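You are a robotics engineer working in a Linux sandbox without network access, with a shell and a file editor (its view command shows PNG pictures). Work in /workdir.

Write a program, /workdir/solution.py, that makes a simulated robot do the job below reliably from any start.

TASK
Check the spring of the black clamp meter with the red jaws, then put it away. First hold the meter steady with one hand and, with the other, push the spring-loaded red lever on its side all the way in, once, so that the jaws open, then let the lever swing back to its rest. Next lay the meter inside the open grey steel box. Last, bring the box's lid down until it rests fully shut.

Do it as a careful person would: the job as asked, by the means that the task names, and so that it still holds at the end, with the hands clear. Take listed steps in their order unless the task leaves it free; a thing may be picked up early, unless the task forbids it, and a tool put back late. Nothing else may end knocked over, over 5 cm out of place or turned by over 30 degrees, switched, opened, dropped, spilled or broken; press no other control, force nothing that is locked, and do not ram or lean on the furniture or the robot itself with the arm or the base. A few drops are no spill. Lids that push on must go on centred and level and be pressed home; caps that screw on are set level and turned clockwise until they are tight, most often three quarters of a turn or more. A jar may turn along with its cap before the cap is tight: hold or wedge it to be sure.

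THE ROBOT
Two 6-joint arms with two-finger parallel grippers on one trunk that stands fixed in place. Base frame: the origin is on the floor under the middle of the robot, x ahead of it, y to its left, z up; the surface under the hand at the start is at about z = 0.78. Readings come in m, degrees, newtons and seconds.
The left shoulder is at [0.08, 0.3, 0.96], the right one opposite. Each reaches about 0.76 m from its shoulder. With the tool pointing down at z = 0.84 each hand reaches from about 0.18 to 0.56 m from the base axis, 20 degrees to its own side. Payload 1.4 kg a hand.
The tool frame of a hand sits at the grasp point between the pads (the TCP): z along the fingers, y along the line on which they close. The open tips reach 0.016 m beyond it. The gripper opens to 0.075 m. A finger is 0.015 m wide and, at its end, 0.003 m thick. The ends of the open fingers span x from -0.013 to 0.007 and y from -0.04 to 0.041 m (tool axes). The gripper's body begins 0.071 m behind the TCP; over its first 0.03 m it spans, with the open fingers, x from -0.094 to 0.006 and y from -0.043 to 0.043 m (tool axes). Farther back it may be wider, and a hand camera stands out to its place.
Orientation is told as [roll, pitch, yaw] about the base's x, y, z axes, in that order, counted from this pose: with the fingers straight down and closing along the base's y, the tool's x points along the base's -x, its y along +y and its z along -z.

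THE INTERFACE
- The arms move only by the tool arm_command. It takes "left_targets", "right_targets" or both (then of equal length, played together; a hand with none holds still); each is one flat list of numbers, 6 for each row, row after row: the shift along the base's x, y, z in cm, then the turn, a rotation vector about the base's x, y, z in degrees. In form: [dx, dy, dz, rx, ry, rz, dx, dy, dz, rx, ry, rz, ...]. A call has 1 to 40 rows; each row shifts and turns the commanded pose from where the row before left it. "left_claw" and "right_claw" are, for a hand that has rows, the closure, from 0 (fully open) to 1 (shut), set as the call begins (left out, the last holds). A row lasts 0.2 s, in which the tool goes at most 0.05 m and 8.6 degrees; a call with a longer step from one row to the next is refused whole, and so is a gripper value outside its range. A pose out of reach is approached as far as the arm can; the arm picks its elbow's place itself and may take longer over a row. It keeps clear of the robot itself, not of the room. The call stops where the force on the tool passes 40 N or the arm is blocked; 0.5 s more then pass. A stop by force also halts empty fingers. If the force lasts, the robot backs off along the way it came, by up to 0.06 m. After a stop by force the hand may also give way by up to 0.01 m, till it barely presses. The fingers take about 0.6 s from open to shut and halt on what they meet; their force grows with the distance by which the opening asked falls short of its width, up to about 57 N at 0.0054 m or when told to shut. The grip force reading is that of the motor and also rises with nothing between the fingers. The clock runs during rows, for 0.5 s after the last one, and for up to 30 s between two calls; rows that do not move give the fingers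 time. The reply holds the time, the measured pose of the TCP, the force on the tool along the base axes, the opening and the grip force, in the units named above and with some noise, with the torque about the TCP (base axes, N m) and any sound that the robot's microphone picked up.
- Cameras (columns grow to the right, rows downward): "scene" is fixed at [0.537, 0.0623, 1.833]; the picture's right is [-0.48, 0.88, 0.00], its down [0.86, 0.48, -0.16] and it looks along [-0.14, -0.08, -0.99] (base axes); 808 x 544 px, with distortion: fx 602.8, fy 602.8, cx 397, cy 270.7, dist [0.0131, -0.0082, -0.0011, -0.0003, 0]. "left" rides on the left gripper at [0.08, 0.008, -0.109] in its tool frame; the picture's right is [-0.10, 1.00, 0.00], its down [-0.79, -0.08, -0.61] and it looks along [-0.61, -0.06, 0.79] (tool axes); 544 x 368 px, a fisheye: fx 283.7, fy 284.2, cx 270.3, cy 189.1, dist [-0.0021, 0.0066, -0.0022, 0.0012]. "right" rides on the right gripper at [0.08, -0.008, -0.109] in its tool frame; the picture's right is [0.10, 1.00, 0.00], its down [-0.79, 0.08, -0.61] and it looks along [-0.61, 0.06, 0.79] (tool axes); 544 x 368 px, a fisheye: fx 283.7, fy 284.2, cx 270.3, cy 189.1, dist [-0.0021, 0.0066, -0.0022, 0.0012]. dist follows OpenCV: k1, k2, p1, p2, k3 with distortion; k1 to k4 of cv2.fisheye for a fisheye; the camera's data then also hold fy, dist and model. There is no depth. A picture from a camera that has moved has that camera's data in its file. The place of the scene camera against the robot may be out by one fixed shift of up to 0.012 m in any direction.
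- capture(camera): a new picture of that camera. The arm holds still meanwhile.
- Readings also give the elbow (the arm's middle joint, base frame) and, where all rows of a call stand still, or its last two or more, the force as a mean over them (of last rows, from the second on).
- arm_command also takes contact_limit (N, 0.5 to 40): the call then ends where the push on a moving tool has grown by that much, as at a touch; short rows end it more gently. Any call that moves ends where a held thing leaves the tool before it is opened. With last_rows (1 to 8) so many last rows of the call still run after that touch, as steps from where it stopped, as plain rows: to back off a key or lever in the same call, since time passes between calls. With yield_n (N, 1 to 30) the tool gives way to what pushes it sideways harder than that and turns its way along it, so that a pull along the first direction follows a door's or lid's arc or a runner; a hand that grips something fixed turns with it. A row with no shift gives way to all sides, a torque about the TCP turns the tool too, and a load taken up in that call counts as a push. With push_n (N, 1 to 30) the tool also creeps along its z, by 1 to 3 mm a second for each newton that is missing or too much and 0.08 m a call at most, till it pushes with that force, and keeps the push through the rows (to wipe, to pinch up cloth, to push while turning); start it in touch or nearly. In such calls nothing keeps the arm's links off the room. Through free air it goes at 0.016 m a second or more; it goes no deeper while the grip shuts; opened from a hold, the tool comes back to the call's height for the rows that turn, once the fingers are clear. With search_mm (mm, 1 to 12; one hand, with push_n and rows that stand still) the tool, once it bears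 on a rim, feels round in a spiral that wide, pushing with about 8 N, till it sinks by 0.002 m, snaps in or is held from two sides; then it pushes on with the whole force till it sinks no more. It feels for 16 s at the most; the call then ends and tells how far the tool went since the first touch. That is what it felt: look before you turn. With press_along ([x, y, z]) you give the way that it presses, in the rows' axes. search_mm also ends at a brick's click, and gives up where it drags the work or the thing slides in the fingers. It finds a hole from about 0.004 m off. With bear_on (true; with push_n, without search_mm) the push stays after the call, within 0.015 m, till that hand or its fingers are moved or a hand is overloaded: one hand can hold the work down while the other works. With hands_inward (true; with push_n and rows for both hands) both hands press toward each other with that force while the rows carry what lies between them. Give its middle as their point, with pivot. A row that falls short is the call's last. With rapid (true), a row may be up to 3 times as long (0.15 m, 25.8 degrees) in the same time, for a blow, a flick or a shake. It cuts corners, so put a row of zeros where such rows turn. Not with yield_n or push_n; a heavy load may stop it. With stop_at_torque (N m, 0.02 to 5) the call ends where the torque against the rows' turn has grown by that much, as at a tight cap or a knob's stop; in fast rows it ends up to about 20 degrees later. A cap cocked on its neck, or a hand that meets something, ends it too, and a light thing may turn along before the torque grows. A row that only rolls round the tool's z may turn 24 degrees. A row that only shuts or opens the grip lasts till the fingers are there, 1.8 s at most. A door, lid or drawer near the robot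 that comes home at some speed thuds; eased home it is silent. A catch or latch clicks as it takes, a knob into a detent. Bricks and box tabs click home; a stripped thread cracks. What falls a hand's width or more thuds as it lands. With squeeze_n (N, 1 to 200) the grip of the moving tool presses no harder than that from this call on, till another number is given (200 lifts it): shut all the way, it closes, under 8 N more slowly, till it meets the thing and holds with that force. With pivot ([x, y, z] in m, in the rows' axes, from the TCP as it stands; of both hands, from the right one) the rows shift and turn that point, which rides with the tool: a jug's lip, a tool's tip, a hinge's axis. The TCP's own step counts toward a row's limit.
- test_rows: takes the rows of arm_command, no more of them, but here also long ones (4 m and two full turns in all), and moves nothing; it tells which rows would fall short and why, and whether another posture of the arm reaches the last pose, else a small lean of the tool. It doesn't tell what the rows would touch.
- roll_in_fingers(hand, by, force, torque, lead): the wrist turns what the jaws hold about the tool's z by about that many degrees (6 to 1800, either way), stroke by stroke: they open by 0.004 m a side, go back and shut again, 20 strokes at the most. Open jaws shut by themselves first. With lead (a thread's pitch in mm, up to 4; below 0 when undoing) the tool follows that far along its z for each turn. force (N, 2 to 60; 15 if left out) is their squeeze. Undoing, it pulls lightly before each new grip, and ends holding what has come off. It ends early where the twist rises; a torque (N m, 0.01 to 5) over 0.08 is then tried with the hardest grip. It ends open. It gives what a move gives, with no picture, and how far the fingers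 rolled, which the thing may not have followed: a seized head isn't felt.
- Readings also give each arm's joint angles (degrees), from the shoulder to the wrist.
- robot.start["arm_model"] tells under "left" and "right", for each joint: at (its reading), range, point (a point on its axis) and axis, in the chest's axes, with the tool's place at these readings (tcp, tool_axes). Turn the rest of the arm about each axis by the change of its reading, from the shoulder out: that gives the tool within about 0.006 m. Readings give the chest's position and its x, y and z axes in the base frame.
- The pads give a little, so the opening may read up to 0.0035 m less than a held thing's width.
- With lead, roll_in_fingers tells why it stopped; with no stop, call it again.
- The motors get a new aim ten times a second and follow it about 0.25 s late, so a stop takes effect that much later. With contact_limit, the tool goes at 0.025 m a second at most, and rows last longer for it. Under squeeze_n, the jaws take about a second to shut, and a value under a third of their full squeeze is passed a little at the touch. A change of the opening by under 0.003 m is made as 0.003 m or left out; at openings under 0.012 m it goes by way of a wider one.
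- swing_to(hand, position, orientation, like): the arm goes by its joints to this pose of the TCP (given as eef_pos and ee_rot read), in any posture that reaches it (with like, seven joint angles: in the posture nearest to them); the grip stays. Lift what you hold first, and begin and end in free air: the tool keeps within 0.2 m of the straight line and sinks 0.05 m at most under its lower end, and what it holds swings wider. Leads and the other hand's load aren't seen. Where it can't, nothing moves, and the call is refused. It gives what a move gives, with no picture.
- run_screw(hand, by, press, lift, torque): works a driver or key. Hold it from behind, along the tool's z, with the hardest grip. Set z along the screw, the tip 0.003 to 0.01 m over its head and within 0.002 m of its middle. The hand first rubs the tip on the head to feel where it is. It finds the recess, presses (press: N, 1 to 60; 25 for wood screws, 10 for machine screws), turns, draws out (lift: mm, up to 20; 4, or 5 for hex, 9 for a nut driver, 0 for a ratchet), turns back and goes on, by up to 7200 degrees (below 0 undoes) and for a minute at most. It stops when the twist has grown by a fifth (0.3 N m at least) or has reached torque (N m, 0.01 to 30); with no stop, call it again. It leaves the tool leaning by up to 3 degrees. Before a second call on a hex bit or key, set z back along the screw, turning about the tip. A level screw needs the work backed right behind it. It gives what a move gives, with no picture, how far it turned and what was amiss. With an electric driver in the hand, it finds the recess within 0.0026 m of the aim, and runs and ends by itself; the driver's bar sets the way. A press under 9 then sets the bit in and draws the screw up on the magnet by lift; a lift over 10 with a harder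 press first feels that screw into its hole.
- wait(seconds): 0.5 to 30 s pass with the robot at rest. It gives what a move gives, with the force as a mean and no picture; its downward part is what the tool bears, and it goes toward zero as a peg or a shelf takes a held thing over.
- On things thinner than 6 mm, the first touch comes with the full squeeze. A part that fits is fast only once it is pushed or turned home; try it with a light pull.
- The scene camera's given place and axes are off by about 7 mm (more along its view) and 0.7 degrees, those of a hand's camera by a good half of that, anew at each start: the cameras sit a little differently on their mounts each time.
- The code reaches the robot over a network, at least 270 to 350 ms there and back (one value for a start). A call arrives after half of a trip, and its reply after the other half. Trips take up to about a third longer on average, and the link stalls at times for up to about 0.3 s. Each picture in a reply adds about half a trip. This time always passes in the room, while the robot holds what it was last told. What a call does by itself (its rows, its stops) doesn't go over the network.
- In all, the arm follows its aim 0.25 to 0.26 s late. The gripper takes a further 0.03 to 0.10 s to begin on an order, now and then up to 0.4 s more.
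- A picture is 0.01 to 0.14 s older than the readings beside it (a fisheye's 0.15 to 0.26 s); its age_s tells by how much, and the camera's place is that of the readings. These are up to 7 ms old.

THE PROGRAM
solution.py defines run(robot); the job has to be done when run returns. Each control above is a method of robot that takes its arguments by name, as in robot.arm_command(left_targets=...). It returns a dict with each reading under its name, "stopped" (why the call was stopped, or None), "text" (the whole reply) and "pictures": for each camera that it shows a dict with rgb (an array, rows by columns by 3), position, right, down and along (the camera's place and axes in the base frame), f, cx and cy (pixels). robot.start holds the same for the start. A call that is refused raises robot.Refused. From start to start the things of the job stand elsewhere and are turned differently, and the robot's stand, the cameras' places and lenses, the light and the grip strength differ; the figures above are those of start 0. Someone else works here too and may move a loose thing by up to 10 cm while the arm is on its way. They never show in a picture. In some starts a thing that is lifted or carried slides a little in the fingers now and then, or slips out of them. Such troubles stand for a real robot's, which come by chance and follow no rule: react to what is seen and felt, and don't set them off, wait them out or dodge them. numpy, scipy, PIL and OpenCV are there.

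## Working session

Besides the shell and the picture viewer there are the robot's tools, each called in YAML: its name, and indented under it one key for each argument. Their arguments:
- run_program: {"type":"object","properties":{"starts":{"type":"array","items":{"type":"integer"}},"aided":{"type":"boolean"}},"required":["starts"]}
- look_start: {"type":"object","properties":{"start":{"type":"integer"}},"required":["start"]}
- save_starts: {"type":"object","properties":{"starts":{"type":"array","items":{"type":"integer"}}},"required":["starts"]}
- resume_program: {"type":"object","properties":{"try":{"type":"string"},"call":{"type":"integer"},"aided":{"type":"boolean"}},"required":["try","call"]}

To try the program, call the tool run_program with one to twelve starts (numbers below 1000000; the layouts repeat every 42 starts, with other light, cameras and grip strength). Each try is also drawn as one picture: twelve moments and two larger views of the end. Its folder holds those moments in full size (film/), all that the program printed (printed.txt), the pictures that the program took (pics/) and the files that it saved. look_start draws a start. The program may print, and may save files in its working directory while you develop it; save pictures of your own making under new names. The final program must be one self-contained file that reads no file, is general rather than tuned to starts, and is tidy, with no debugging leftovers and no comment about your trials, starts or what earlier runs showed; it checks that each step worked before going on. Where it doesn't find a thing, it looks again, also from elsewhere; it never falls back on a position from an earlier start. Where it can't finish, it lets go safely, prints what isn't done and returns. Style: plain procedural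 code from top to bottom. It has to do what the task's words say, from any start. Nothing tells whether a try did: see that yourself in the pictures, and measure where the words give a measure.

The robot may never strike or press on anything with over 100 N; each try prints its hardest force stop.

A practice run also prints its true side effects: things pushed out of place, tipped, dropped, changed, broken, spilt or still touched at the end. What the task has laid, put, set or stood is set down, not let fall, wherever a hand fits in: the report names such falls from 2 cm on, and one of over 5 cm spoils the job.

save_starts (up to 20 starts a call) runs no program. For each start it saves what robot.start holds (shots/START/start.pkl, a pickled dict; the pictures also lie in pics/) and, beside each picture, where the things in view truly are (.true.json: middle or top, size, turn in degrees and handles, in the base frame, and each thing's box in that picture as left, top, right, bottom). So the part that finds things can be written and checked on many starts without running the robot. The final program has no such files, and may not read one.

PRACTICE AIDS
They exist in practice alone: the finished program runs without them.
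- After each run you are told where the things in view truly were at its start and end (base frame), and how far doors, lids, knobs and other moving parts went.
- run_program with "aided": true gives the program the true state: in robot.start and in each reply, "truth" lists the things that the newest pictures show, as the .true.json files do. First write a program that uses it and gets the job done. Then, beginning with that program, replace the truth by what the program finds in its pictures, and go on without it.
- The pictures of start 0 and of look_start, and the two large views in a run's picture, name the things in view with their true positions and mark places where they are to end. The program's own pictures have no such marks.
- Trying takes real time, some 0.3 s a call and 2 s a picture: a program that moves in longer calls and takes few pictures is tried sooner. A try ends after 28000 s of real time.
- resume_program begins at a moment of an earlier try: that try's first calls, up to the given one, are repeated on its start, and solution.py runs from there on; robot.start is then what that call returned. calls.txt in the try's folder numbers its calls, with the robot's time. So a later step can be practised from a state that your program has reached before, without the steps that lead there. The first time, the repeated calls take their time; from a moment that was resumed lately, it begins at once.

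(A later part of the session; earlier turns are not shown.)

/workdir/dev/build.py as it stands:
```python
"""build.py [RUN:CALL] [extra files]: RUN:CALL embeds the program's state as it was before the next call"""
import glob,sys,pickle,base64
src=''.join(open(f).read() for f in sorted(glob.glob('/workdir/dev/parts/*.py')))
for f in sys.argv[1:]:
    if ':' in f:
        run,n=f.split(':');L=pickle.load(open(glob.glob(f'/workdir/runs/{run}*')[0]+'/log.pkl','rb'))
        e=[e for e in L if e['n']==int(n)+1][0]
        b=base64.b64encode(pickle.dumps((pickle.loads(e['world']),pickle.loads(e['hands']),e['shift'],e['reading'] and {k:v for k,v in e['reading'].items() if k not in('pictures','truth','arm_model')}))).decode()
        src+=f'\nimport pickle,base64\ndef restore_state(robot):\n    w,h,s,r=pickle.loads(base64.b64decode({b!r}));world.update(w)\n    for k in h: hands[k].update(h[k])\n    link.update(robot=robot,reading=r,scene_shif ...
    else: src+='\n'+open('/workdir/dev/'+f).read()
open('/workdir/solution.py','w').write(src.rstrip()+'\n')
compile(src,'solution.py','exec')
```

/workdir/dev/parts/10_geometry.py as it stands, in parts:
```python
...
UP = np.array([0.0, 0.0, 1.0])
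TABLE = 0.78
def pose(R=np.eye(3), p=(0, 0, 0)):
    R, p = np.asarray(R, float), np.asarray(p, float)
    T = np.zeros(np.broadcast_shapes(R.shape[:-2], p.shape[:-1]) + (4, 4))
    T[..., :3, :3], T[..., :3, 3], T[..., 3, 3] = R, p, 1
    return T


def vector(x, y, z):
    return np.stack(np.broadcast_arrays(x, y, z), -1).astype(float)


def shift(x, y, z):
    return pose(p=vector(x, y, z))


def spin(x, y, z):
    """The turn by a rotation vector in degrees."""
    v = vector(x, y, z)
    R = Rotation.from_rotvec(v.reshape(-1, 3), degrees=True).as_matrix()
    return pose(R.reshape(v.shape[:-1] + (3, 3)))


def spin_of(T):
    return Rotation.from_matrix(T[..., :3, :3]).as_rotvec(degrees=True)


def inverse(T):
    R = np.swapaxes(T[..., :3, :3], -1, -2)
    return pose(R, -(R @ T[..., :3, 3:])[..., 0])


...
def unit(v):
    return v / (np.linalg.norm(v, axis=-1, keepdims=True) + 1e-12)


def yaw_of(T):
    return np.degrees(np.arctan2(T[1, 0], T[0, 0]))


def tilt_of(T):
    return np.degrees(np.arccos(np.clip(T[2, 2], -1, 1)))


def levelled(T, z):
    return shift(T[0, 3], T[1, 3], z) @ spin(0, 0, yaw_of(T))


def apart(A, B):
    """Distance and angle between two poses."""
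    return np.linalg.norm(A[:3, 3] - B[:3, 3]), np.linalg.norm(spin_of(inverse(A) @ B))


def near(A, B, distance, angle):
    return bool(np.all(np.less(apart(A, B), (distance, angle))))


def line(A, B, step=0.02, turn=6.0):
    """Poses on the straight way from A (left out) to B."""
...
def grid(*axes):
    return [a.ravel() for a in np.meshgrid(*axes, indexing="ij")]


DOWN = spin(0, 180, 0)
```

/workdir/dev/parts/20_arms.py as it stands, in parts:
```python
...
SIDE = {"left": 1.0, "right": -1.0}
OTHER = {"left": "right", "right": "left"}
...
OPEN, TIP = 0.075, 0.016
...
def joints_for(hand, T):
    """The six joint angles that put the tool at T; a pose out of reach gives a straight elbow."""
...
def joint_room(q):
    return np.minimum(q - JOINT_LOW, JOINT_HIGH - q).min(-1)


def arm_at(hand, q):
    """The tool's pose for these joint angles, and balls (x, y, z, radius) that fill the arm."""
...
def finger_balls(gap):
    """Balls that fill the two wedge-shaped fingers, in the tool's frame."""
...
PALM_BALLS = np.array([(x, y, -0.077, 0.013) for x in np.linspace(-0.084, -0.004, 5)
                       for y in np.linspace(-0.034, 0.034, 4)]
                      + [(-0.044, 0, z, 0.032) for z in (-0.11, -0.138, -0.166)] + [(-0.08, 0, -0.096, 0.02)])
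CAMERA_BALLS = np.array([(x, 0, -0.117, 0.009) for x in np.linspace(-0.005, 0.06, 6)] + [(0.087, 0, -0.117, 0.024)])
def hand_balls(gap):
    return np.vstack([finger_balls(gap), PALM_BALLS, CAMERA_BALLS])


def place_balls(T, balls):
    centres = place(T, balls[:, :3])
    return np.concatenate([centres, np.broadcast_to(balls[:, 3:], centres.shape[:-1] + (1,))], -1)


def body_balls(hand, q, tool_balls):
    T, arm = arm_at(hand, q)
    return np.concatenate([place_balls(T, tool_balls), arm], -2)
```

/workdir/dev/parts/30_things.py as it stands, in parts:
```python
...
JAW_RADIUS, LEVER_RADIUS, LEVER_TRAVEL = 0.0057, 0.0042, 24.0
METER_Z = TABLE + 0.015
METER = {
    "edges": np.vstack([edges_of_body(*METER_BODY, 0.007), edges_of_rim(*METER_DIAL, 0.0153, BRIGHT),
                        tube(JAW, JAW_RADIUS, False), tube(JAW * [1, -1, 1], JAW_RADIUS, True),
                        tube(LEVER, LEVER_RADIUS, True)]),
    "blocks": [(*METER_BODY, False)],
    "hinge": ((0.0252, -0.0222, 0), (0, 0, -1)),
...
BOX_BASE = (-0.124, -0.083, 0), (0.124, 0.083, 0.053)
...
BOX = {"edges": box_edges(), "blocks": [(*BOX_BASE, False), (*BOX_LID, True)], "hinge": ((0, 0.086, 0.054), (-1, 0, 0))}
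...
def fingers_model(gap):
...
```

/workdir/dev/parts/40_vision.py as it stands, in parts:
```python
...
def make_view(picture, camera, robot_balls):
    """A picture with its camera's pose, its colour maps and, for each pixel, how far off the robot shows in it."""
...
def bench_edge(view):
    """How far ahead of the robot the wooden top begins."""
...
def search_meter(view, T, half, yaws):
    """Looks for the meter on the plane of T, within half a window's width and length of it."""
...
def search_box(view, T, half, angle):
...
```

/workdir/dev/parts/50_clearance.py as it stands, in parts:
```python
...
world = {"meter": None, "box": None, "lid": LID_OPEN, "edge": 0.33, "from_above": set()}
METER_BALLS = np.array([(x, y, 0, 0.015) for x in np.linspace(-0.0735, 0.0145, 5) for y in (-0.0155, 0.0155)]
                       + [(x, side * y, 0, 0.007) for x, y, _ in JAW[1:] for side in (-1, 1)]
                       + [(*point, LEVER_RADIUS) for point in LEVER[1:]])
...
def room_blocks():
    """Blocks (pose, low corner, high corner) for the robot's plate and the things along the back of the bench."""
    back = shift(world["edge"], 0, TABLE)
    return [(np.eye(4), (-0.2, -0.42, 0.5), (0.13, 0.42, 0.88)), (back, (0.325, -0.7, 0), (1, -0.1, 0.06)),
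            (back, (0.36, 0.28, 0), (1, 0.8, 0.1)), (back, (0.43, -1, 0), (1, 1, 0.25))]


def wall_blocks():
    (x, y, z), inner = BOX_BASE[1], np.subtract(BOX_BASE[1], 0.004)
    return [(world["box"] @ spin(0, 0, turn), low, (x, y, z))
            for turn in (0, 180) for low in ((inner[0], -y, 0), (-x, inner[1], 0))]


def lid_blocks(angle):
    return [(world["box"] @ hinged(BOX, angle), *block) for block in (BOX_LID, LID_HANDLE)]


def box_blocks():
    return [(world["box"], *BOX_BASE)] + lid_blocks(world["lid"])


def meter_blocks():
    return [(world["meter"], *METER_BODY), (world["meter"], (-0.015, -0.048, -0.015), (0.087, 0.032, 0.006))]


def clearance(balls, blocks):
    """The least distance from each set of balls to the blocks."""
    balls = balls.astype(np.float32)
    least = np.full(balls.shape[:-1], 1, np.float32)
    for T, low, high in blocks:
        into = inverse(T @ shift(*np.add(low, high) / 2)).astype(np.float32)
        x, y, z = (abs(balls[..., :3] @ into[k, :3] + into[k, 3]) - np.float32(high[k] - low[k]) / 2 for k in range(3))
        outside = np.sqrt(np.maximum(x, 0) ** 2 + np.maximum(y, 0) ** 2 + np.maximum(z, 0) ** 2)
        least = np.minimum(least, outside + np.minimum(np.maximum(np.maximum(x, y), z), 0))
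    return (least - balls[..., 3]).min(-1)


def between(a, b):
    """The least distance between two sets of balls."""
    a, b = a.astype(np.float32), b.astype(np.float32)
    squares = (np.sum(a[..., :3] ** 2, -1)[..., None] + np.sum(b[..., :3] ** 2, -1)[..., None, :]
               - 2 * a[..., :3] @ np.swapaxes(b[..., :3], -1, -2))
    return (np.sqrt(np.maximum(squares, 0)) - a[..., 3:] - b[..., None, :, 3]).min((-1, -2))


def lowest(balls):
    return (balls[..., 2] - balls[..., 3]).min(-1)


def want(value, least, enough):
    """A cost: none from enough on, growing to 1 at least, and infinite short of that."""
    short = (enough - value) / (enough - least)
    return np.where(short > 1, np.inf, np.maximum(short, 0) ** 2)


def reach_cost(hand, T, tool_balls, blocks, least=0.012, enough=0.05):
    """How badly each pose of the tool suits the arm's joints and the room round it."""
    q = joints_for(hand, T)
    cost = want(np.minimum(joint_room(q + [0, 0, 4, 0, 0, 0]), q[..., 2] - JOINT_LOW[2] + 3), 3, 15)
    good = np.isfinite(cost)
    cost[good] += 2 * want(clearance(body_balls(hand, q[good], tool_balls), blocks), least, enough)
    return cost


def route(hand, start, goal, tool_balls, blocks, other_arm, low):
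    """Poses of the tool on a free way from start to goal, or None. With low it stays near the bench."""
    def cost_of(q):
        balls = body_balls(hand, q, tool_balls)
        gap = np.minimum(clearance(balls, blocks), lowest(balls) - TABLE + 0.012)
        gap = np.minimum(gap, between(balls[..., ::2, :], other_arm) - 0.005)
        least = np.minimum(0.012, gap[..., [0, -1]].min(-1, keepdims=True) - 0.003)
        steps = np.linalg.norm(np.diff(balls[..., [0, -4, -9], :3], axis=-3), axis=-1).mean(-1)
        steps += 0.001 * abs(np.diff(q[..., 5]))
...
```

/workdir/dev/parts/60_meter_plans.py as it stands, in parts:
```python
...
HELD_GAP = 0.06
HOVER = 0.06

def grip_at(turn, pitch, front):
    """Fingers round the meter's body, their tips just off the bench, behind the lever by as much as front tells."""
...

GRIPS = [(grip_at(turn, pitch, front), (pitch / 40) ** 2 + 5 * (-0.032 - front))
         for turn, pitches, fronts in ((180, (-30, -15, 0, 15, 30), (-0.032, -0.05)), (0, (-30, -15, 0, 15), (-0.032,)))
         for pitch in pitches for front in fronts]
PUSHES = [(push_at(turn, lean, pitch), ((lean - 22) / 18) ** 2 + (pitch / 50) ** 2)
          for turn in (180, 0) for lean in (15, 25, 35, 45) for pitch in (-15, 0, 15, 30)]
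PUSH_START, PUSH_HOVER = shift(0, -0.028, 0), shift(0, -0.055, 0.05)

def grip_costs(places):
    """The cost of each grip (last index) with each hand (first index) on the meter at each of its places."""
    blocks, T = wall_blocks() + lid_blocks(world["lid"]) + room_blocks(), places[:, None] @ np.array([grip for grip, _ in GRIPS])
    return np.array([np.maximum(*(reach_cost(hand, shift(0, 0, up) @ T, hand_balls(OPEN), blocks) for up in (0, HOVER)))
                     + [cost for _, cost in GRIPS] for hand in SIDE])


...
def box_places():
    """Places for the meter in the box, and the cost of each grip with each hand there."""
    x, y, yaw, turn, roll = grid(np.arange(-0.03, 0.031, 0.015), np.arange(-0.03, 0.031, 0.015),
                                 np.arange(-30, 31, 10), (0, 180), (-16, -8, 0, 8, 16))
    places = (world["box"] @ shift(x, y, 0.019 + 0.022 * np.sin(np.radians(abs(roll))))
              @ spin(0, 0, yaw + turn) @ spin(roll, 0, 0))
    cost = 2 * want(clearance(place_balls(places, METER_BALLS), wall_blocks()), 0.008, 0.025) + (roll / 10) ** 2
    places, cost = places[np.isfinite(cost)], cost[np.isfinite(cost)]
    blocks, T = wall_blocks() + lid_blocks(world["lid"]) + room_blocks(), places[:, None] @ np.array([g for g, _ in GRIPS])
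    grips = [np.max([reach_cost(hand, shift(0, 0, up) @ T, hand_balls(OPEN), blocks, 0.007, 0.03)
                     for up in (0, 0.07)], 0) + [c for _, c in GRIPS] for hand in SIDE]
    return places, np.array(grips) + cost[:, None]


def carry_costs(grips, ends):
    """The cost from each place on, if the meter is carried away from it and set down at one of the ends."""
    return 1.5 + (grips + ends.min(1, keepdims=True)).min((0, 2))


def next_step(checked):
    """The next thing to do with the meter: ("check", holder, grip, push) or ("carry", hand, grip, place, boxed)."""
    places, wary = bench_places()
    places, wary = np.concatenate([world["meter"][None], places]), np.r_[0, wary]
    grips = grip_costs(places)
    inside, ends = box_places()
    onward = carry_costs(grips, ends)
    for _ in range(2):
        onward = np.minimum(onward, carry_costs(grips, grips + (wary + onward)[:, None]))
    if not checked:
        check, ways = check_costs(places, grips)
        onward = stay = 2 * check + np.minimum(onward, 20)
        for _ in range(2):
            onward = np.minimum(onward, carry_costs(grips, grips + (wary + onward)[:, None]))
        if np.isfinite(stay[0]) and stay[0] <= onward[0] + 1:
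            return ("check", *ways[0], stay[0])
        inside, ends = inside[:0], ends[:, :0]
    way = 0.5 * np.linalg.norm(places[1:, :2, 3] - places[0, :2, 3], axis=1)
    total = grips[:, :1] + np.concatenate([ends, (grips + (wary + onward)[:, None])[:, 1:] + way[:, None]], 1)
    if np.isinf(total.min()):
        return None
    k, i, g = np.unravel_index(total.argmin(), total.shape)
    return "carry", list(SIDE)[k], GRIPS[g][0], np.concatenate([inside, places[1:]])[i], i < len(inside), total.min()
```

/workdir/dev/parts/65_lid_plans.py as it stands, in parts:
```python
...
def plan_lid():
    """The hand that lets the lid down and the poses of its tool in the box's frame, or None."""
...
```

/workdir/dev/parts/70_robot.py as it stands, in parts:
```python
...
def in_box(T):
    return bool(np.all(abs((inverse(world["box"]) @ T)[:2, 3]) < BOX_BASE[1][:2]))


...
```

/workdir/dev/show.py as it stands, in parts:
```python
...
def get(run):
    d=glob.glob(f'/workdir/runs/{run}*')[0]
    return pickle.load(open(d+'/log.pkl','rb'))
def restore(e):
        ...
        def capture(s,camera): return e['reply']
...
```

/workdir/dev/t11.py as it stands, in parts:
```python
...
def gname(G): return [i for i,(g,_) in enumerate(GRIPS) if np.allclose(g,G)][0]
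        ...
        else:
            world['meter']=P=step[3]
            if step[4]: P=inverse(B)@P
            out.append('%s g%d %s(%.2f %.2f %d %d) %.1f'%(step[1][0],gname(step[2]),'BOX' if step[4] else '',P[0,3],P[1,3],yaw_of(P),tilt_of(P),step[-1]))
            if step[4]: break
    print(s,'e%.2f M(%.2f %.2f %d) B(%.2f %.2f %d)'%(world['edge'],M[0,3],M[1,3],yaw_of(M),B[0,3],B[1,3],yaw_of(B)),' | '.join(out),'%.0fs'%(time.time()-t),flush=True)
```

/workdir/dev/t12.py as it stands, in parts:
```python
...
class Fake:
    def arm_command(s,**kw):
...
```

```bash
cd /workdir/dev; python - <<'E'
p='parts/50_clearance.py';s=open(p).read()
s=s.replace('''    cost[good] += 2 * want(clearance(body_balls(hand, q[good], tool_balls), blocks), least, enough)
    return cost
''','''    balls = body_balls(hand, q[good], tool_balls)
    gap = clearance(balls, blocks)
    cost[good] += (2 * want(gap, least, enough) + 4 * want(gap, least, least + 0.008)
                   + want(lowest(balls[..., -14 - len(CAMERA_BALLS):, :]) - TABLE, 0.012, 0.03))
    return cost
''').replace("least=0.012, enough=0.05","least=0.005, enough=0.05")
s=s.replace('''def route(''','''def way_out(hand, start, tool_balls, blocks, other_arm):
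    """The end of the straight move from start that gains room fastest."""
    ways = unit(vector(*grid(*[np.linspace(-1, 1, 7)] * 2, (0, 0.5, 1, 2))))
    ways = np.vstack([ways * 0.05, ways * 0.1])
    poses = shift(*np.moveaxis(ways[:, None] * np.linspace(0.1, 1, 10)[:, None], -1, 0)) @ start
    q = joints_for(hand, poses)
    balls = body_balls(hand, q, tool_balls)
    gap = np.minimum(clearance(balls, blocks), between(balls[..., ::2, :], other_arm))
    cost = np.exp(-gap / 0.012) + np.exp((TABLE - lowest(balls)) / 0.02) + 0.02 * np.minimum(joint_room(q) - 2, 0) ** 2
    return poses[cost.sum(1).argmin(), -1]


def route(''')
s=s.replace('''def clearance(''','''def obstacles(with_meter):
    return (room_blocks() + (box_blocks() if world["box"] is not None else [])
            + (meter_blocks() if with_meter and world["meter"] is not None else []))


def clearance(''')
open(p,'w').write(s)

p='parts/60_meter_plans.py';s=open(p).read()
s=s.replace('''GRIPS = [(grip_at(turn, pitch, front), (pitch / 40) ** 2 + 5 * (-0.032 - front))
         for turn, pitches, fronts in ((180, (-30, -15, 0, 15, 30), (-0.032, -0.05)), (0, (-30, -15, 0, 15), (-0.032,)))
         for pitch in pitches for front in fronts]''','''GRIPS = [(grip_at(turn, pitch, front), (pitch / 40) ** 2 + cost)
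         for turn, pitches, fronts in ((180, (-30, -15, 0, 15, 30), ((-0.032, 0), (-0.048, 0.3), (-0.064, 2))),
                                       (0, (-30, -15, 0, 15), ((-0.032, 0.3), (-0.048, 2))))
         for pitch in pitches for front, cost in fronts]''')
s=s.replace('''def grip_costs(places):
    """The cost of each grip (last index) with each hand (first index) on the meter at each of its places."""
    blocks, T = wall_blocks() + lid_blocks(world["lid"]) + room_blocks(), places[:, None] @ np.array([grip for grip, _ in GRIPS])
    return np.array([np.maximum(*(reach_cost(hand, shift(0, 0, up) @ T, hand_balls(OPEN), blocks) for up in (0, HOVER)))
                     + [cost for _, cost in GRIPS] for hand in SIDE])
''','''def leaning(grip, roll):
    """The grip with the hand leaning to one side; the meter will tip up a little as the fingers shut."""
    T = shift(*grip[:3, 3]) @ spin(roll, 0, 0) @ shift(*-grip[:3, 3]) @ grip
    return shift(0, 0, (lowest(place_balls(grip, finger_balls(OPEN))) - lowest(place_balls(T, finger_balls(OPEN))))
                 - 0.0002 * abs(roll)) @ T


def grip_costs(places, roll=0, up=HOVER, enough=0.05):
    """The cost of each grip (last index) with each hand (first index) on the meter at each of its places."""
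    blocks = wall_blocks() + lid_blocks(world["lid"]) + room_blocks()
    T = places[:, None] @ np.array([leaning(grip, roll) for grip, _ in GRIPS])
    return np.array([np.maximum(*(reach_cost(hand, shift(0, 0, z) @ T, hand_balls(OPEN), blocks, enough=enough)
                                  for z in (0, up))) + [cost + (roll / 7) ** 2 for _, cost in GRIPS] for hand in SIDE])
''')
a=s.index('''    blocks, T = wall_blocks() + lid_blocks(world["lid"]) + room_blocks(), places[:, None] @ np.array([g for g, _ in GRIPS])''');b=s.index('def carry_costs')
s=s[:a]+'''    return places, grip_costs(places, up=OVER_BOX, enough=0.03) + cost[:, None]


'''+s[b:]
s=s.replace("HOVER = 0.06","HOVER, OVER_BOX = 0.06, 0.07")
s=s.replace('''    total = grips[:, :1] + np.concatenate(''','''    rolls = (0, -6, 6, -12, 12)
    takes = np.array([grip_costs(places[:1], roll) for roll in rolls])
    total = takes.min(0) + np.concatenate(''')
s=s.replace('''    return "carry", list(SIDE)[k], GRIPS[g][0], np.concatenate([inside, places[1:]])[i], i < len(inside), total.min()''','''    grip = GRIPS[g][0]
    return ("carry", list(SIDE)[k], leaning(grip, rolls[takes[:, k, 0, g].argmin()]), grip,
            np.concatenate([inside, places[1:]])[i], total.min())''')
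open(p,'w').write(s)

p='t11.py';s=open(p).read()
s=s.replace('''            world['meter']=P=step[3]
            if step[4]: P=inverse(B)@P
            out.append('%s g%d %s(%.2f %.2f %d %d) %.1f'%(step[1][0],gname(step[2]),'BOX' if step[4] else '',P[0,3],P[1,3],yaw_of(P),tilt_of(P),step[-1]))
            if step[4]: break''','''            world['meter']=P=step[4];boxed=in_box(P)
            if boxed: P=inverse(B)@P
            out.append('%s g%d%s %s(%.2f %.2f %d %d) %.1f'%(step[1][0],gname(step[3]),'' if np.allclose(step[2],step[3]) else '~%d'%apart(step[2],step[3])[1],'BOX' if boxed else '',P[0,3],P[1,3],yaw_of(P),tilt_of(P),step[-1]))
            if boxed: break''')
open(p,'w').write(s)
E
python t11.py 7 28 3 17 31 38 10
```

```text
7 e0.30 M(0.45 -0.18 -176) B(0.53 0.02 -69) r g0~12 (0.36 0.15 -105 0) 14.1 | check l g13 p7 6.0 | l g17 BOX(0.00 0.00 0 0) 1.8 4s
28 e0.40 M(0.53 -0.11 -10) B(0.61 0.13 109) r g19~6 (0.46 -0.27 -105 0) 15.4 | check r g10 p28 12.4 | r g19 (0.50 -0.15 -45 0) 5.8 | l g15 BOX(0.00 -0.02 180 8) 3.2 3s
3 e0.40 M(0.54 -0.21 -119) B(0.53 0.06 -50) r g0 (0.46 -0.22 -120 0) 12.0 | check r g7 p25 10.7 | r g3 (0.48 -0.17 -59 0) 5.0 | l g15 BOX(0.00 0.00 0 0) 2.8 2s
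17 e0.45 M(0.54 -0.23 -170) B(0.58 0.14 29) r g0 (0.51 -0.20 -90 0) 16.0 | check r g7 p28 14.9 | r g17 (0.55 -0.10 -30 0) 6.5 | l g15 BOX(0.00 0.00 0 0) 2.8 2s
31 e0.45 M(0.52 -0.16 -51) B(0.56 0.17 -114) r g6 (0.49 -0.25 -105 0) 13.9 | check r g7 p28 13.0 | r g6 (0.55 -0.10 -45 0) 5.7 | l g15 BOX(0.00 0.00 170 0) 3.5 2s
38 e0.35 M(0.47 -0.29 -84) B(0.53 -0.00 -179) r g3 (0.47 -0.30 75 0) 13.7 | r g15 (0.45 0.20 45 0) 11.0 | l g19 (0.41 0.23 -90 0) 6.6 | check l g13 p7 5.9 | l g17 BOX(0.02 0.00 180 0) 1.6 5s
10 e0.30 M(0.44 -0.09 135) B(0.39 0.25 -91) r g6 (0.36 -0.10 -120 0) 5.5 | check l g13 p7 5.4 | l g3 BOX(0.00 0.00 180 0) 1.0 6s
```

```bash
cd /workdir/dev; cat > parts/70_robot.py <<'E'
# ---------------------------------------------------------------- moving
# The true tool lies a little off its reading. Each hand keeps the height and the turn that its camera last showed,
# the meter's pose in its fingers (load) and how far its aim lies beyond what it presses on (strain).

link = {"robot": None, "reading": None, "scene_shift": np.eye(4)}
hands = {hand: {"rise": 0.0, "twist": np.zeros(3), "lead": np.zeros(6), "strain": np.zeros(3), "load": None,
                "mount": None, "mount_match": 0.0} for hand in SIDE}
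# Friction keeps each joint at least this many degrees behind its aim, so the aim is set ahead by as much.
JOINT_LAG = np.array([0.15, 0.55, 0.35, 0.22, 0.22, 0.15])
PARK = np.array([-55.0, 0, 112, 48, 90, 0])


class Setback(Exception):
    """A step did not work; the hands let go and the job is taken up again from what is seen."""


def reading(hand, name):
    return link["reading"][f"{hand}_{name}"]


def read_tool(hand):
    turn = Rotation.from_euler("xyz", reading(hand, "ee_rot"), degrees=True).as_matrix()
    return pose(turn, reading(hand, "eef_pos")) @ DOWN


def tool(hand):
    return shift(0, 0, hands[hand]["rise"]) @ read_tool(hand) @ spin(*hands[hand]["twist"])


def as_read(hand, T):
    """The reading at which the tool is truly at T. The turn is made good only as far as the joints allow."""
    options = shift(0, 0, -hands[hand]["rise"]) @ T @ spin(*np.outer(-hands[hand]["twist"], np.linspace(1, 0, 5)))
    room = joint_room(joints_for(hand, options) + [0, 0, 4, 0, 0, 0])
    return options[np.argmax(np.minimum(room, 0))]


def arm_now(hand):
    return body_balls(hand, np.delete(reading(hand, "joint angles"), 2), hand_balls(reading(hand, "finger_gap")))


def command(hand, rows, **options):
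    link["reading"] = link["robot"].arm_command(**{f"{hand}_targets": [float(v) for v in np.ravel(rows)]}, **options)
    if link["reading"]["stopped"]:
        hands[hand].update(lead=np.zeros(6), strain=np.zeros(3))
    return link["reading"]["stopped"]


def follow(hand, poses, step=0.03, **options):
    """Moves the tool through the poses, easing in and out. Gives the reason if the robot stopped on the way."""
    way = [read_tool(hand)]
    for T in poses:
        way += list(line(way[-1], as_read(hand, T), 0.01, 3))
    effort = np.cumsum([0] + [max(np.divide(apart(A, B), (step, 5.5))) + 1e-9 for A, B in zip(way, way[1:])])
    pace = np.array([1 / 3])
    while pace.sum() < effort[-1]:
        k = np.arange(len(pace) + 1) + 1
        pace = np.minimum(np.minimum(k, k[::-1]) / 3, 1)
    marks = np.cumsum(np.r_[0, pace]) * effort[-1] / pace.sum()
    q = np.stack([np.interp(marks, effort, joint) for joint in joints_for(hand, np.array(way)).T], 1)
    lead = [hands[hand]["lead"]]
    for change in np.diff(q, axis=0):
        lead.append(np.clip(lead[-1] + 3 * change, -JOINT_LAG, JOINT_LAG))
    hands[hand]["lead"], way = lead[-1], arm_at(hand, q + lead)[0]
    rows = np.c_[100 * np.diff(way[:, :3, 3], axis=0), spin_of(way[1:] @ inverse(way[:-1]))]
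    for first in range(0, len(rows), 40):
        stopped = command(hand, rows[first:first + 40], **options)
        if stopped:
            return stopped
    return None


def glide(hand, poses, step, **options):
    stopped = follow(hand, poses, step, **options)
    if stopped:
        raise Setback(f"the {hand} hand was stopped ({stopped})")


def move(hand, T, within=0.003):
    """Moves the tool straight to T and takes up the lag of the soft joints."""
    for _ in range(3):
        if not near(read_tool(hand), as_read(hand, T), within, 500 * within):
            glide(hand, [T], 0.012)


def strain(hand, by):
    """Shifts the hand's aim, so that the soft arm presses on what it touches. Gives the force that it then feels."""
    n = int(np.clip(np.linalg.norm(by) / 0.0025, 1, 30))
    hands[hand]["strain"] = hands[hand]["strain"] + by
    stopped = command(hand, [np.r_[100 * by / n, 0, 0, 0]] * n + [np.zeros(6)] * 2)
    if stopped:
        raise Setback(f"the {hand} hand was stopped ({stopped})")
    return np.array(reading(hand, "mean force"))


def ease(hand):
    if hands[hand]["strain"].any():
        strain(hand, -hands[hand]["strain"])


def moving_balls(hand):
    balls, load = hand_balls(reading(hand, "finger_gap")), hands[hand]["load"]
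    return balls if load is None else np.vstack([balls, place_balls(load, METER_BALLS)])


def travel(hand, T, within=0.004):
    """Moves the tool to T round all that is in the way."""
    empty = hands[hand]["load"] is None
    way = route(hand, tool(hand), T, moving_balls(hand), obstacles(empty), arm_now(OTHER[hand])[::2], not empty)
    if way is None:
        raise Setback(f"the {hand} hand has no free way")
    glide(hand, way, 0.03 if empty else 0.022)
    move(hand, T, within)


def set_fingers(hand, closure):
    if abs(reading(hand, "finger_gap") - OPEN * (1 - closure)) > 0.002:
        command(hand, np.zeros(6), **{f"{hand}_claw": closure})


def park(hand):
    """Takes the empty hand away from the things and out of the scene camera's way."""
    T = arm_at(hand, PARK)[0]
    if not near(tool(hand), T, 0.06, 20):
        if min(clearance(arm_now(hand), obstacles(True)), lowest(arm_now(hand)) - TABLE - 0.02) < 0.035:
            follow(hand, [way_out(hand, tool(hand), moving_balls(hand), obstacles(True), arm_now(OTHER[hand])[::2])], 0.015)
        travel(hand, T, within=0.04)
    set_fingers(hand, 0)


# ---------------------------------------------------------------- looking

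MODELS = {"meter": METER, "box": BOX}


def given_camera(picture):
    axes = np.array([picture["right"], picture["down"], picture["along"]]).T
    return pose(Rotation.from_matrix(axes).as_matrix(), picture["position"])


def find_mount(hand, picture):
    """Works out from the outline of the open fingers where the hand's camera truly sits."""
    if hands[hand]["mount_match"] < 0.9 and reading(hand, "finger_gap") > 0.07:
        view = make_view(picture, given_camera(picture), np.zeros((0, 4)))
        found = locate(view, fingers_model(reading(hand, "finger_gap")), read_tool(hand), 0,
                       (0.003, 0.003, 0.006, 0.2, 0.2, 0.2, 0.1), view["camera"], span=8)
        if found["match"] >= hands[hand]["mount_match"]:
            hands[hand].update(mount=inverse(found["pose"]) @ view["camera"], mount_match=found["match"])


def look(camera, past_load=False):
    """A new view from that camera. With past_load, the meter in its fingers counts as part of the robot."""
    picture = link["robot"].capture(camera=camera)["pictures"][camera]
    balls = [arm_now(hand) + [0, 0, 0, 0.012] for hand in SIDE if hand != camera]
    if camera == "scene":
        return make_view(picture, link["scene_shift"] @ given_camera(picture), np.vstack(balls))
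    find_mount(camera, picture)
    own = [finger_balls(reading(camera, "finger_gap")), PALM_BALLS]
    if past_load and hands[camera]["load"] is not None:
        own.append(place_balls(hands[camera]["load"], METER_BALLS + [0, 0, 0, 0.004]))
    balls.append(place_balls(tool(camera), np.vstack(own) + [0, 0, 0, 0.002]))
    return make_view(picture, tool(camera) @ hands[camera]["mount"], np.vstack(balls))


def best_of(fits):
    return max(fits, key=lambda found: found["score"])


def in_box(T):
    return bool(np.all(abs((inverse(world["box"]) @ T)[:2, 3]) < BOX_BASE[1][:2]))


def resting(name, T):
    """The pose put level at the height at which the thing rests there."""
    if name == "box":
        return levelled(T, TABLE)
    return levelled(T, METER_Z + 0.004 * (world["box"] is not None and in_box(T)))


def survey(names, camera="scene"):
    """Looks over the bench. Gives the names of the things that were not seen; they stay where they were last seen."""
    view, missing = look(camera), []
    if camera == "scene":
        world["edge"] = bench_edge(view)
    for name in names:
        def fit_at(T):
            return locate(view, MODELS[name], resting(name, T), world["lid"] * (name == "box"),
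                          (0.01, 0.01, 0.004, 1, 1, 5, 0.1), span=8)

        fits = [] if world[name] is None else [fit_at(world[name])]
        if not fits or fits[0]["match"] < 0.7:
            middle, half = shift(0.48, 0, METER_Z), (0.24, 0.46)
            fits += map(fit_at, search_box(view, middle, half, world["lid"]) if name == "box"
                        else search_meter(view, middle, half, range(0, 360, 8)))
        found = best_of(fits)
        if found["match"] > 0.55 and found["points"] > 80:
            world[name] = resting(name, found["pose"])
            world["from_above"].add(name)
        else:
            missing.append(name)
    return missing


def adopt(hand, name, T):
    """Takes over what the hand's camera saw of a resting thing: where it is, and how the hand lies off its reading."""
    old, new = world[name], resting(name, T)
    same = near(old, new, 0.045, 9)
    level = levelled(old if same else new, old[2, 3])
    true_tool = level @ inverse(T) @ tool(hand)
    world[name] = shift(*(tool(hand) - true_tool)[:2, 3], 0) @ level
    hands[hand].update(rise=(true_tool - read_tool(hand))[2, 3], twist=spin_of(inverse(read_tool(hand)) @ true_tool))
    if name in world["from_above"]:
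        world["from_above"].remove(name)
        if same:
            change = shift(*(world[name] - old)[:2, 3], 0)
            link["scene_shift"] = change @ link["scene_shift"]
            world.update({other: change @ world[other] for other in world["from_above"]})
    return same


def spot(hand, name, may_have_moved=True):
    """Looks at a resting thing with the hand's camera, to learn exactly where it lies from that hand."""
    view = look(hand, past_load=True)

    def fit_at(T):
        return locate(view, MODELS[name], T, world["lid"] * (name == "box"), (0.008, 0.008, 0.006, 3, 3, 4, 0.1),
                      shift(*tool(hand)[:3, 3]), span=12)

    found = fit_at(world[name])
    if found["match"] < 0.7 and may_have_moved:
        found = best_of([found, *map(fit_at, search_meter(view, world[name], (0.13, 0.13), range(0, 360, 8)))])
    if found["match"] < 0.5 or found["points"] < 40:
        raise Setback(f"the {hand} hand does not see the {name}")
    if not adopt(hand, name, found["pose"]):
        raise Setback(f"the {name} is not where it was")


def gripping(hand):
    return abs(reading(hand, "finger_gap") - HELD_GAP) < 0.006 and reading(hand, "grasp_force") > 8


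def check_load(hand):
    """Measures how the meter lies in the fingers."""
    if not gripping(hand):
        raise Setback("the meter is not between the fingers")
    found = locate(look(hand), METER, tool(hand) @ hands[hand]["load"], 0, (0.008, 0.002, 0.006, 1.5, 8, 1.5, 0.1),
                   tool(hand), span=12)
    if found["match"] > 0.5:
        hands[hand]["load"] = inverse(tool(hand)) @ found["pose"]


def lever_angle(holder):
    """How far the lever and the jaw on it stand from their rest, by the hand's camera that shows them better."""
    fits = []
    for hand, T in ((holder, tool(holder) @ hands[holder]["load"]), (OTHER[holder], world["meter"])):
        view = look(hand)
        fits.append(best_of(locate(view, METER, T, angle, (0.004, 0.004, 0.003, 1.5, 1.5, 2, 5),
                                   shift(*tool(hand)[:3, 3]), span=8) for angle in (0, 12, 24)))
    found = max(fits, key=lambda found: found["moving"] * found["match"])
    return found["angle"] if found["moving"] > 8 and found["match"] > 0.45 else np.nan


E
cat > parts/80_task.py <<'E'
# ---------------------------------------------------------------- the job

done = {"checked": False, "sprang back": False, "laid": False, "shut": False}


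def take(hand, approach, grip):
    """Shuts the hand's fingers on the meter where it lies."""
    high = OVER_BOX if in_box(world["meter"]) else HOVER
    travel(hand, shift(0, 0, high) @ world["meter"] @ approach, within=0.01)
    for _ in range(2):
        spot(hand, "meter")
        move(hand, shift(0, 0, 0.034) @ world["meter"] @ approach)
    glide(hand, [world["meter"] @ approach], 0.008, contact_limit=20)
    spot(hand, "meter")
    if not near(tool(hand), world["meter"] @ approach, 0.012, 10):
        raise Setback("the fingers did not get round the meter")
    move(hand, world["meter"] @ approach)
    set_fingers(hand, 1)
    hands[hand]["load"] = inverse(grip) @ inverse(approach) @ inverse(tool(hand)) @ tool(hand) @ approach
    hands[hand]["load"] = inverse(grip) @ shift(*(world["meter"] @ approach - tool(hand))[:3, 3] @ world["meter"][:3, :3])
    check_load(hand)


def release(hand, up):
    if gripping(hand):
        world["meter"] = resting("meter", tool(hand) @ hands[hand]["load"])
    hands[hand]["load"] = None
    set_fingers(hand, 0)
    follow(hand, [shift(0, 0, up) @ tool(hand)], 0.012)


def check_spring(holder, grip, push):
    """One hand presses the meter to the bench; the other pushes the lever in once and lets it come back."""
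    pusher = OTHER[holder]
    take(holder, grip, grip)
    for _ in range(5):
        if strain(holder, -0.012 * UP)[2] > 14:
            break
    travel(pusher, world["meter"] @ PUSH_HOVER @ push, within=0.01)
    spot(pusher, "meter", False)
    set_fingers(pusher, 1)
    for up in (0.016, 0, 0):
        move(pusher, world["meter"] @ shift(0, 0, up) @ PUSH_START @ push)
        spot(pusher, "meter", False)
    rest, inward, steps_in, angle = np.nan_to_num(lever_angle(holder)), world["meter"][:3, 1], 0, 0
    if not gripping(holder):
        raise Setback("the meter is not between the fingers")
    for _ in range(14):
        force = -strain(pusher, 0.01 * inward) @ inward
        angle = lever_angle(holder) - rest
        steps_in += angle > 0.75 * LEVER_TRAVEL
        done["checked"] |= steps_in > 0
        if steps_in > 3 or force > 26:
            break
    done["checked"] |= bool(np.isnan(angle))
    ease(pusher)
    move(pusher, world["meter"] @ PUSH_START @ push, within=0.006)
    done["sprang back"] = not lever_angle(holder) - rest > 6
    move(pusher, world["meter"] @ PUSH_HOVER @ push, within=0.01)
    park(pusher)
    ease(holder)
    release(holder, HOVER)
    if not done["checked"]:
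        raise Setback("the lever did not go in")


def lay(hand, grip, target):
    """Brings the held meter over the target, sets it down there and lets go."""
    def tool_at(up):
        meter = target @ grip @ hands[hand]["load"]
        rise = lowest(place_balls(target, METER_BALLS)) - lowest(place_balls(meter, METER_BALLS))
        return shift(*(target - meter)[:2, 3], rise + up) @ target @ grip

    boxed, within_box = in_box(target), inverse(world["box"]) @ target
    high = OVER_BOX if boxed else 0.022
    travel(hand, tool_at(high))
    check_load(hand)
    for _ in range(2 * boxed):
        spot(hand, "box", False)
        target = world["box"] @ within_box
        move(hand, tool_at(high))
    glide(hand, [tool_at(0.012)], 0.008, contact_limit=20)
    move(hand, tool_at(0.012), within=0.005)
    glide(hand, [tool_at(-0.008)], 0.005, contact_limit=20)
    if (tool(hand) - tool_at(0))[2, 3] > 0.01:
        follow(hand, [tool_at(high)], 0.012)
        raise Setback("the meter met something on its way down")
    release(hand, OVER_BOX if boxed else HOVER)
    done["laid"] = boxed


def carry(hand, approach, grip, target):
    """Takes the meter to the target; if it cannot be laid there, it is put back."""
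    box, within_box = in_box(target), inverse(world["box"]) @ target
    take(hand, approach, grip)
    home = world["meter"]
    move(hand, shift(0, 0, OVER_BOX if in_box(home) else 0.022) @ tool(hand), within=0.008)
    check_load(hand)
    try:
        lay(hand, grip, world["box"] @ within_box if box else target)
    except Setback:
        if hands[hand]["load"] is not None and gripping(hand):
            lay(hand, grip, home @ approach @ inverse(grip))
        raise


def shut_lid():
    """Takes the lid's edge between the open fingers, tips it forward and lets it down."""
    plan = plan_lid()
    if plan is None:
        raise Setback("neither hand can reach the lid")
    hand, way = plan[:2]
    travel(hand, world["box"] @ way[0] @ shift(0, 0, -0.015), within=0.01)
    for _ in range(2):
        spot(hand, "box", False)
        move(hand, world["box"] @ way[0])
    glide(hand, [world["box"] @ way[1]], 0.01, contact_limit=20)
    glide(hand, world["box"] @ way[2:-1], 0.012)
    world["lid"] = 0
    move(hand, world["box"] @ way[-2], within=0.005)
    glide(hand, [world["box"] @ way[-1]], 0.004)
    done["shut"] = True


def stand_back():
    """Lets go of everything and takes both hands away."""
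    for hand in sorted(SIDE, key=lambda hand: hands[hand]["load"] is not None):
        ease(hand)
        if hands[hand]["load"] is not None:
            if gripping(hand):
                height = lowest(place_balls(tool(hand), moving_balls(hand))) - TABLE
                follow(hand, [shift(0, 0, -height - 0.005) @ tool(hand)], 0.005, contact_limit=12)
            release(hand, 0.04)
        park(hand)


def next_move():
    """Looks at the bench and does the next part of the job."""
    if survey(["box", "meter"]):
        raise Setback("the meter or the box is not to be seen")
    if done["laid"] and in_box(world["meter"]):
        return shut_lid()
    step = next_step(done["checked"])
    if step is None:
        raise Setback("neither hand can take the meter")
    return check_spring(*step[1:4]) if step[0] == "check" else carry(*step[1:5])


def run(robot):
    link.update(robot=robot, reading=robot.start)
    for hand in SIDE:
        find_mount(hand, robot.start["pictures"][hand])
    survey(["box", "meter"])
    for _ in range(12):
        try:
            stand_back()
            if done["shut"]:
                break
            next_move()
        except (Setback, robot.Refused) as trouble:
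            print("Setback:", trouble)
    print(done)
E
python - <<'E'
p='/workdir/dev/parts/80_task.py';s=open(p).read()
s=s.replace('''    hands[hand]["load"] = inverse(grip) @ inverse(approach) @ inverse(tool(hand)) @ tool(hand) @ approach
''','')
open(p,'w').write(s)
E
cat > debug.py <<'E'
# ================= development only
import pickle,warnings,time,traceback
warnings.simplefilter('ignore')
np.set_printoptions(precision=1,suppress=True,linewidth=200)
LOG=[];OUT=open('trace.txt','w')
def say(*a): print(*a,file=OUT,flush=True)
def _err(A,B): return np.round(np.r_[(A[:3,3]-B[:3,3])*1000,spin_of(A@inverse(B))],1)
TRUTH={}
def _truth(r):
    for t in r.get('truth',[]):
        if t['name']=='clamp meter': TRUTH['meter']=shift(*t['centre'])@spin(0,0,t['yaw']);TRUTH['tilt']=t.get('tilt')
        if t['name']=='cash box' and 'centre' in t: TRUTH['box']=shift(*t['centre'][:2],TABLE)@spin(0,0,t['yaw']);TRUTH['btilt']=t.get('tilt')
        if t['name']=='cash box lid': TRUTH['lid']=t['now']
        if t['name']=='clamp meter jaw lever': TRUTH['lever']=t['now']
def _p(T): return '(%d %d %d y%d)'%(*np.round(1000*T[:3,3]),round(yaw_of(T)))
class Spy:
    def __init__(s,robot): s.r=robot;s.start=robot.start;s.Refused=robot.Refused;s.n=0;_truth(robot.start)
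    def __getattr__(s,name):
        def f(**kw):
            state={'world':pickle.dumps(world),'hands':pickle.dumps(hands),'done':dict(done),'shift':link['scene_shift'],'reading':link['reading']}
            r=getattr(s.r,name)(**kw);s.n+=1;_truth(r)
            keep=dict(r,pictures={c:dict(p,rgb=cv2.imencode('.png',p['rgb'])[1]) for c,p in r.get('pictures',{}).items()})
            state['reading']={k:v for k,v in state['reading'].items() if k!='pictures'}
            LOG.append({'n':s.n,'name':name,'kw':kw,'reply':keep,'truth':dict(TRUTH),**state})
            extra=[l for l in r['text'].split('\n') if l and not any(l.startswith(k) for k in ('t:','left_','right_','chest','left joints','right joints','pic','['))]
            if name=='capture':
                say(s.n,'cap',kw['camera'],*(('lever',TRUTH.get('lever'),'lid',TRUTH.get('lid'),'M',_p(TRUTH['meter']),TRUTH['tilt'],'B',_p(TRUTH['box']),TRUTH['btilt']) if 'meter' in TRUTH and 'box' in TRUTH else ()))
            else:
                h='left' if 'left_targets' in kw else 'right'
                say(s.n,'t%.0f'%r['t'],h[0],len(kw.get(h+'_targets',[]))//6,r['stopped'] or '',np.array(r[h+'_eef_pos'])*1000,'F',np.array(r[h+'_force']),'gap %.1f'%(1000*r[h+'_finger_gap']),' '.join(extra)[:150])
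            return r
        return f
_adopt=adopt
def adopt(hand,name,T):
    old=world[name];same=_adopt(hand,name,T)
    say('  adopt',hand,name,same,'rise %.1f'%(1000*hands[hand]['rise']),'twist',hands[hand]['twist'],'mount %.2f'%hands[hand]['mount_match'],'change',_err(world[name],old)[:2],'err',_err(world[name],TRUTH[name])[[0,1,5]] if name in TRUTH else '')
    return same
_locate=locate
def locate(view,model,*a,**k):
    f=_locate(view,model,*a,**k)
    if LOG: LOG[-1].setdefault('fits',[]).append(('meter' if model is METER else 'box' if model is BOX else 'fingers',view['camera'],f))
    return f
_best_of=best_of
def _wrap(name,after):
    inner=globals()[name]
    def f(*a,**k):
        n=len(LOG)
        try: r=inner(*a,**k)
        except Setback as e:
            say('  !!',name,e);raise
        finally:
            for e in LOG[n:] if name in('spot','survey','check_load','lever_angle') else []:
                for kind in('meter','box'):
                    F=[x[2] for x in e.get('fits',[]) if x[0]==kind]
                    if F:
                        b=_best_of(F);say('  fit',e['n'],kind,'%.2f/%d a%.1f mv%d n%d'%(b['match'],b['points'],b['angle'],b['moving'],len(F)))
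        if after: after(r,*a)
        return r
    globals()[name]=f
def _idx(L,G): return [i for i,(g,_) in enumerate(L) if np.allclose(g,G)]
def _step(r,*a):
    if r is None: return
    m='== check %s g%s p%s %.1f'%(r[1],_idx(GRIPS,r[2]),_idx(PUSHES,r[3]),r[-1]) if r[0]=='check' else '== carry %s g%s roll%d to %s%s %.1f'%(r[1],_idx(GRIPS,r[3]),apart(r[2],r[3])[1],_p(r[4]),' BOX' if in_box(r[4]) else '',r[-1])
    say(m,'from',_p(world['meter']))
_wrap('spot',None);_wrap('survey',lambda r,*a:say('  survey missing',r,'edge %.3f'%world['edge'],*[_p(world[k]) for k in('meter','box') if world[k] is not None]))
_wrap('check_load',lambda r,h:say('  load',_err(inverse(hands[h]['load']),np.eye(4))[:3],'tilt %.1f'%tilt_of(tool(h)@hands[h]['load'])))
_wrap('lever_angle',lambda r,h:say('  angle %.1f'%r,'pusher at',(inverse(world['meter'])@tool(OTHER[h]))[:3,3]*1000))
_wrap('next_step',_step);_wrap('next_move',None);_wrap('stand_back',None)
_wrap('plan_lid',lambda r:say('== lid',r and (r[0],r[1][-2][:3,3]*1000,r[2:])))
_run=run
def run(robot):
    try: _run(Spy(robot))
    finally: pickle.dump(LOG,open('log.pkl','wb'))
E
python - <<'E'
p='/workdir/dev/show.py';s=open(p).read()
s=s.replace('''    return pickle.load(open(d+'/log.pkl','rb'))''','''    L=pickle.load(open(d+'/log.pkl','rb'))
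    for e in L:
        for p in e['reply'].get('pictures',{}).values():
            if p['rgb'].ndim<3: p['rgb']=cv2.imdecode(p['rgb'],1)
    return L''')
open(p,'w').write(s)
p='/workdir/dev/build.py';s=open(p).read()
s=s.replace("e['shift'],e['reading']","e['shift'],e.get('done',{}),e['reading']").replace("w,h,s,r=pickle","w,h,s,d,r=pickle").replace("world.update(w)","world.update(w);done.update(d)")
open(p,'w').write(s)
E
python build.py debug.py
```

```text
(no output)
```

run_program:
  starts: [10]
  aided: true

```text
start 10: the program ran to its end; ended at 344 s after 131 calls; force stops 0; side effects: none; picture: runs/012_start10/film.png
truly, at the start (base frame, m): clamp meter middle [0.436, -0.093, 0.795], turned 135.0 degrees; clamp meter jaw lever middle [0.422, -0.042, 0.795], turned to -0.0 degrees (shut 0.0, open 24.0); cash box top [0.394, 0.249, 0.784], turned -91.0 degrees; cash box lid middle [0.524, 0.247, 0.914], turned to 105.0 degrees (shut 0.0, open 105.0); cash box middle [0.394, 0.249, 0.806], turned -91.0 degrees; bit case latch middle [0.642, -0.411, 0.825], turned to -0.0 degrees (shut 0.0, open 100.0); inner red case latch middle [0.691, 0.426, 0.864], turned to 0.0 degrees (shut 0.0, open 110.0); bit case lid middle [0.764, -0.397, 0.835], turned to -0.0 degrees (shut 0.0, open 100.0); wooden bit case middle [0.76, -0.398, 0.804], turned -83.0 degrees; grinding point middle [0.813, -0.28, 0.813], turned -84.0 degrees; grinding point middle [0.815, -0.298, 0.813], turned -83.0 degrees; grinding point middle [0.818, -0.316, 0.813], turned -83.0 degrees; grinding point middle [0.82, -0.334, 0.813], turned -83.0 degrees; grinding point middle [0.826, -0.389, 0.813], turned -83.0 degrees; grinding point middle [0.828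, -0.407, 0.813], turned -83.0 degrees
truly, at the end (base frame, m): clamp meter middle [0.432, -0.036, 0.795], turned 140.0 degrees; clamp meter jaw lever middle [0.414, 0.014, 0.795], turned to -0.0 degrees (shut 0.0, open 24.0); cash box top [0.394, 0.249, 0.784], turned -91.0 degrees; cash box lid middle [0.524, 0.247, 0.914], turned to 105.0 degrees (shut 0.0, open 105.0); cash box middle [0.394, 0.249, 0.806], turned -91.0 degrees; drain extension tube middle [0.887, 0.051, 0.868], turned -90.0 degrees; carton end flap middle [0.843, 0.117, 1.03], turned to -0.1 degrees (shut -70.0, open 40.0); lot tag middle [0.887, 0.039, 0.953], its own corners [[0.817, 0.052, 0.952], [0.913, -0.027, 0.955], [0.956, 0.026, 0.953], [0.86, 0.104, 0.951]], 100% lying open; grinding point middle [0.813, -0.28, 0.813], turned -84.0 degrees; bit case latch middle [0.642, -0.411, 0.825], turned to -0.0 degrees (shut 0.0, open 100.0); carton bottom flap middle [0.861, 0.148, 0.989], turned to 0.1 degrees (shut -100.0, open 30.0)
truly, parts that move: clamp meter jaw lever turns from 0 (shut) to 24 (open) degrees: -0 at the start, -0 to 22.5 on the way, -0 at the end; cash box lid turns from 0 (shut) to 105 (open) degrees: 105 at the start, 105 to 105 on the way, 105 at the end; bit case latch turns from 0 (shut) to 100 (open) degrees: -0 at the start, -0 to -0 on the way, -0 at the end; inner red case latch turns from 0 (shut) to 110 (open) degrees: 0 at the start, 0 to 0 on the way, 0 at the end; bit case lid turns from 0 (shut) to 100 (open) degrees: -0 at the start, -0 to -0 on the way, -0 at the end; carton end flap turns from -70 (shut) to 40 (open) degrees: -0.1 at the start, -0.1 to -0.1 on the way, -0.1 at the end; carton bottom flap turns from -100 (shut) to 30 (open) degrees: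 0.1 at the start, 0.1 to 0.1 on the way, 0.1 at the end
Setback: the left hand does not see the box
Setback: the meter is not where it was
Setback: the meter is not where it was
Setback: the meter is not where it was
Setback: the meter is not where it was
Setback: the meter is not where it was
Setback: the meter is not where it was
Setback: the meter is not where it was
Setback: the meter is not where it was
Setback: the meter is not where it was
Setback: the meter is not where it was
{'checked': np.True_, 'sprang back': True, 'laid': False, 'shut': False}
```

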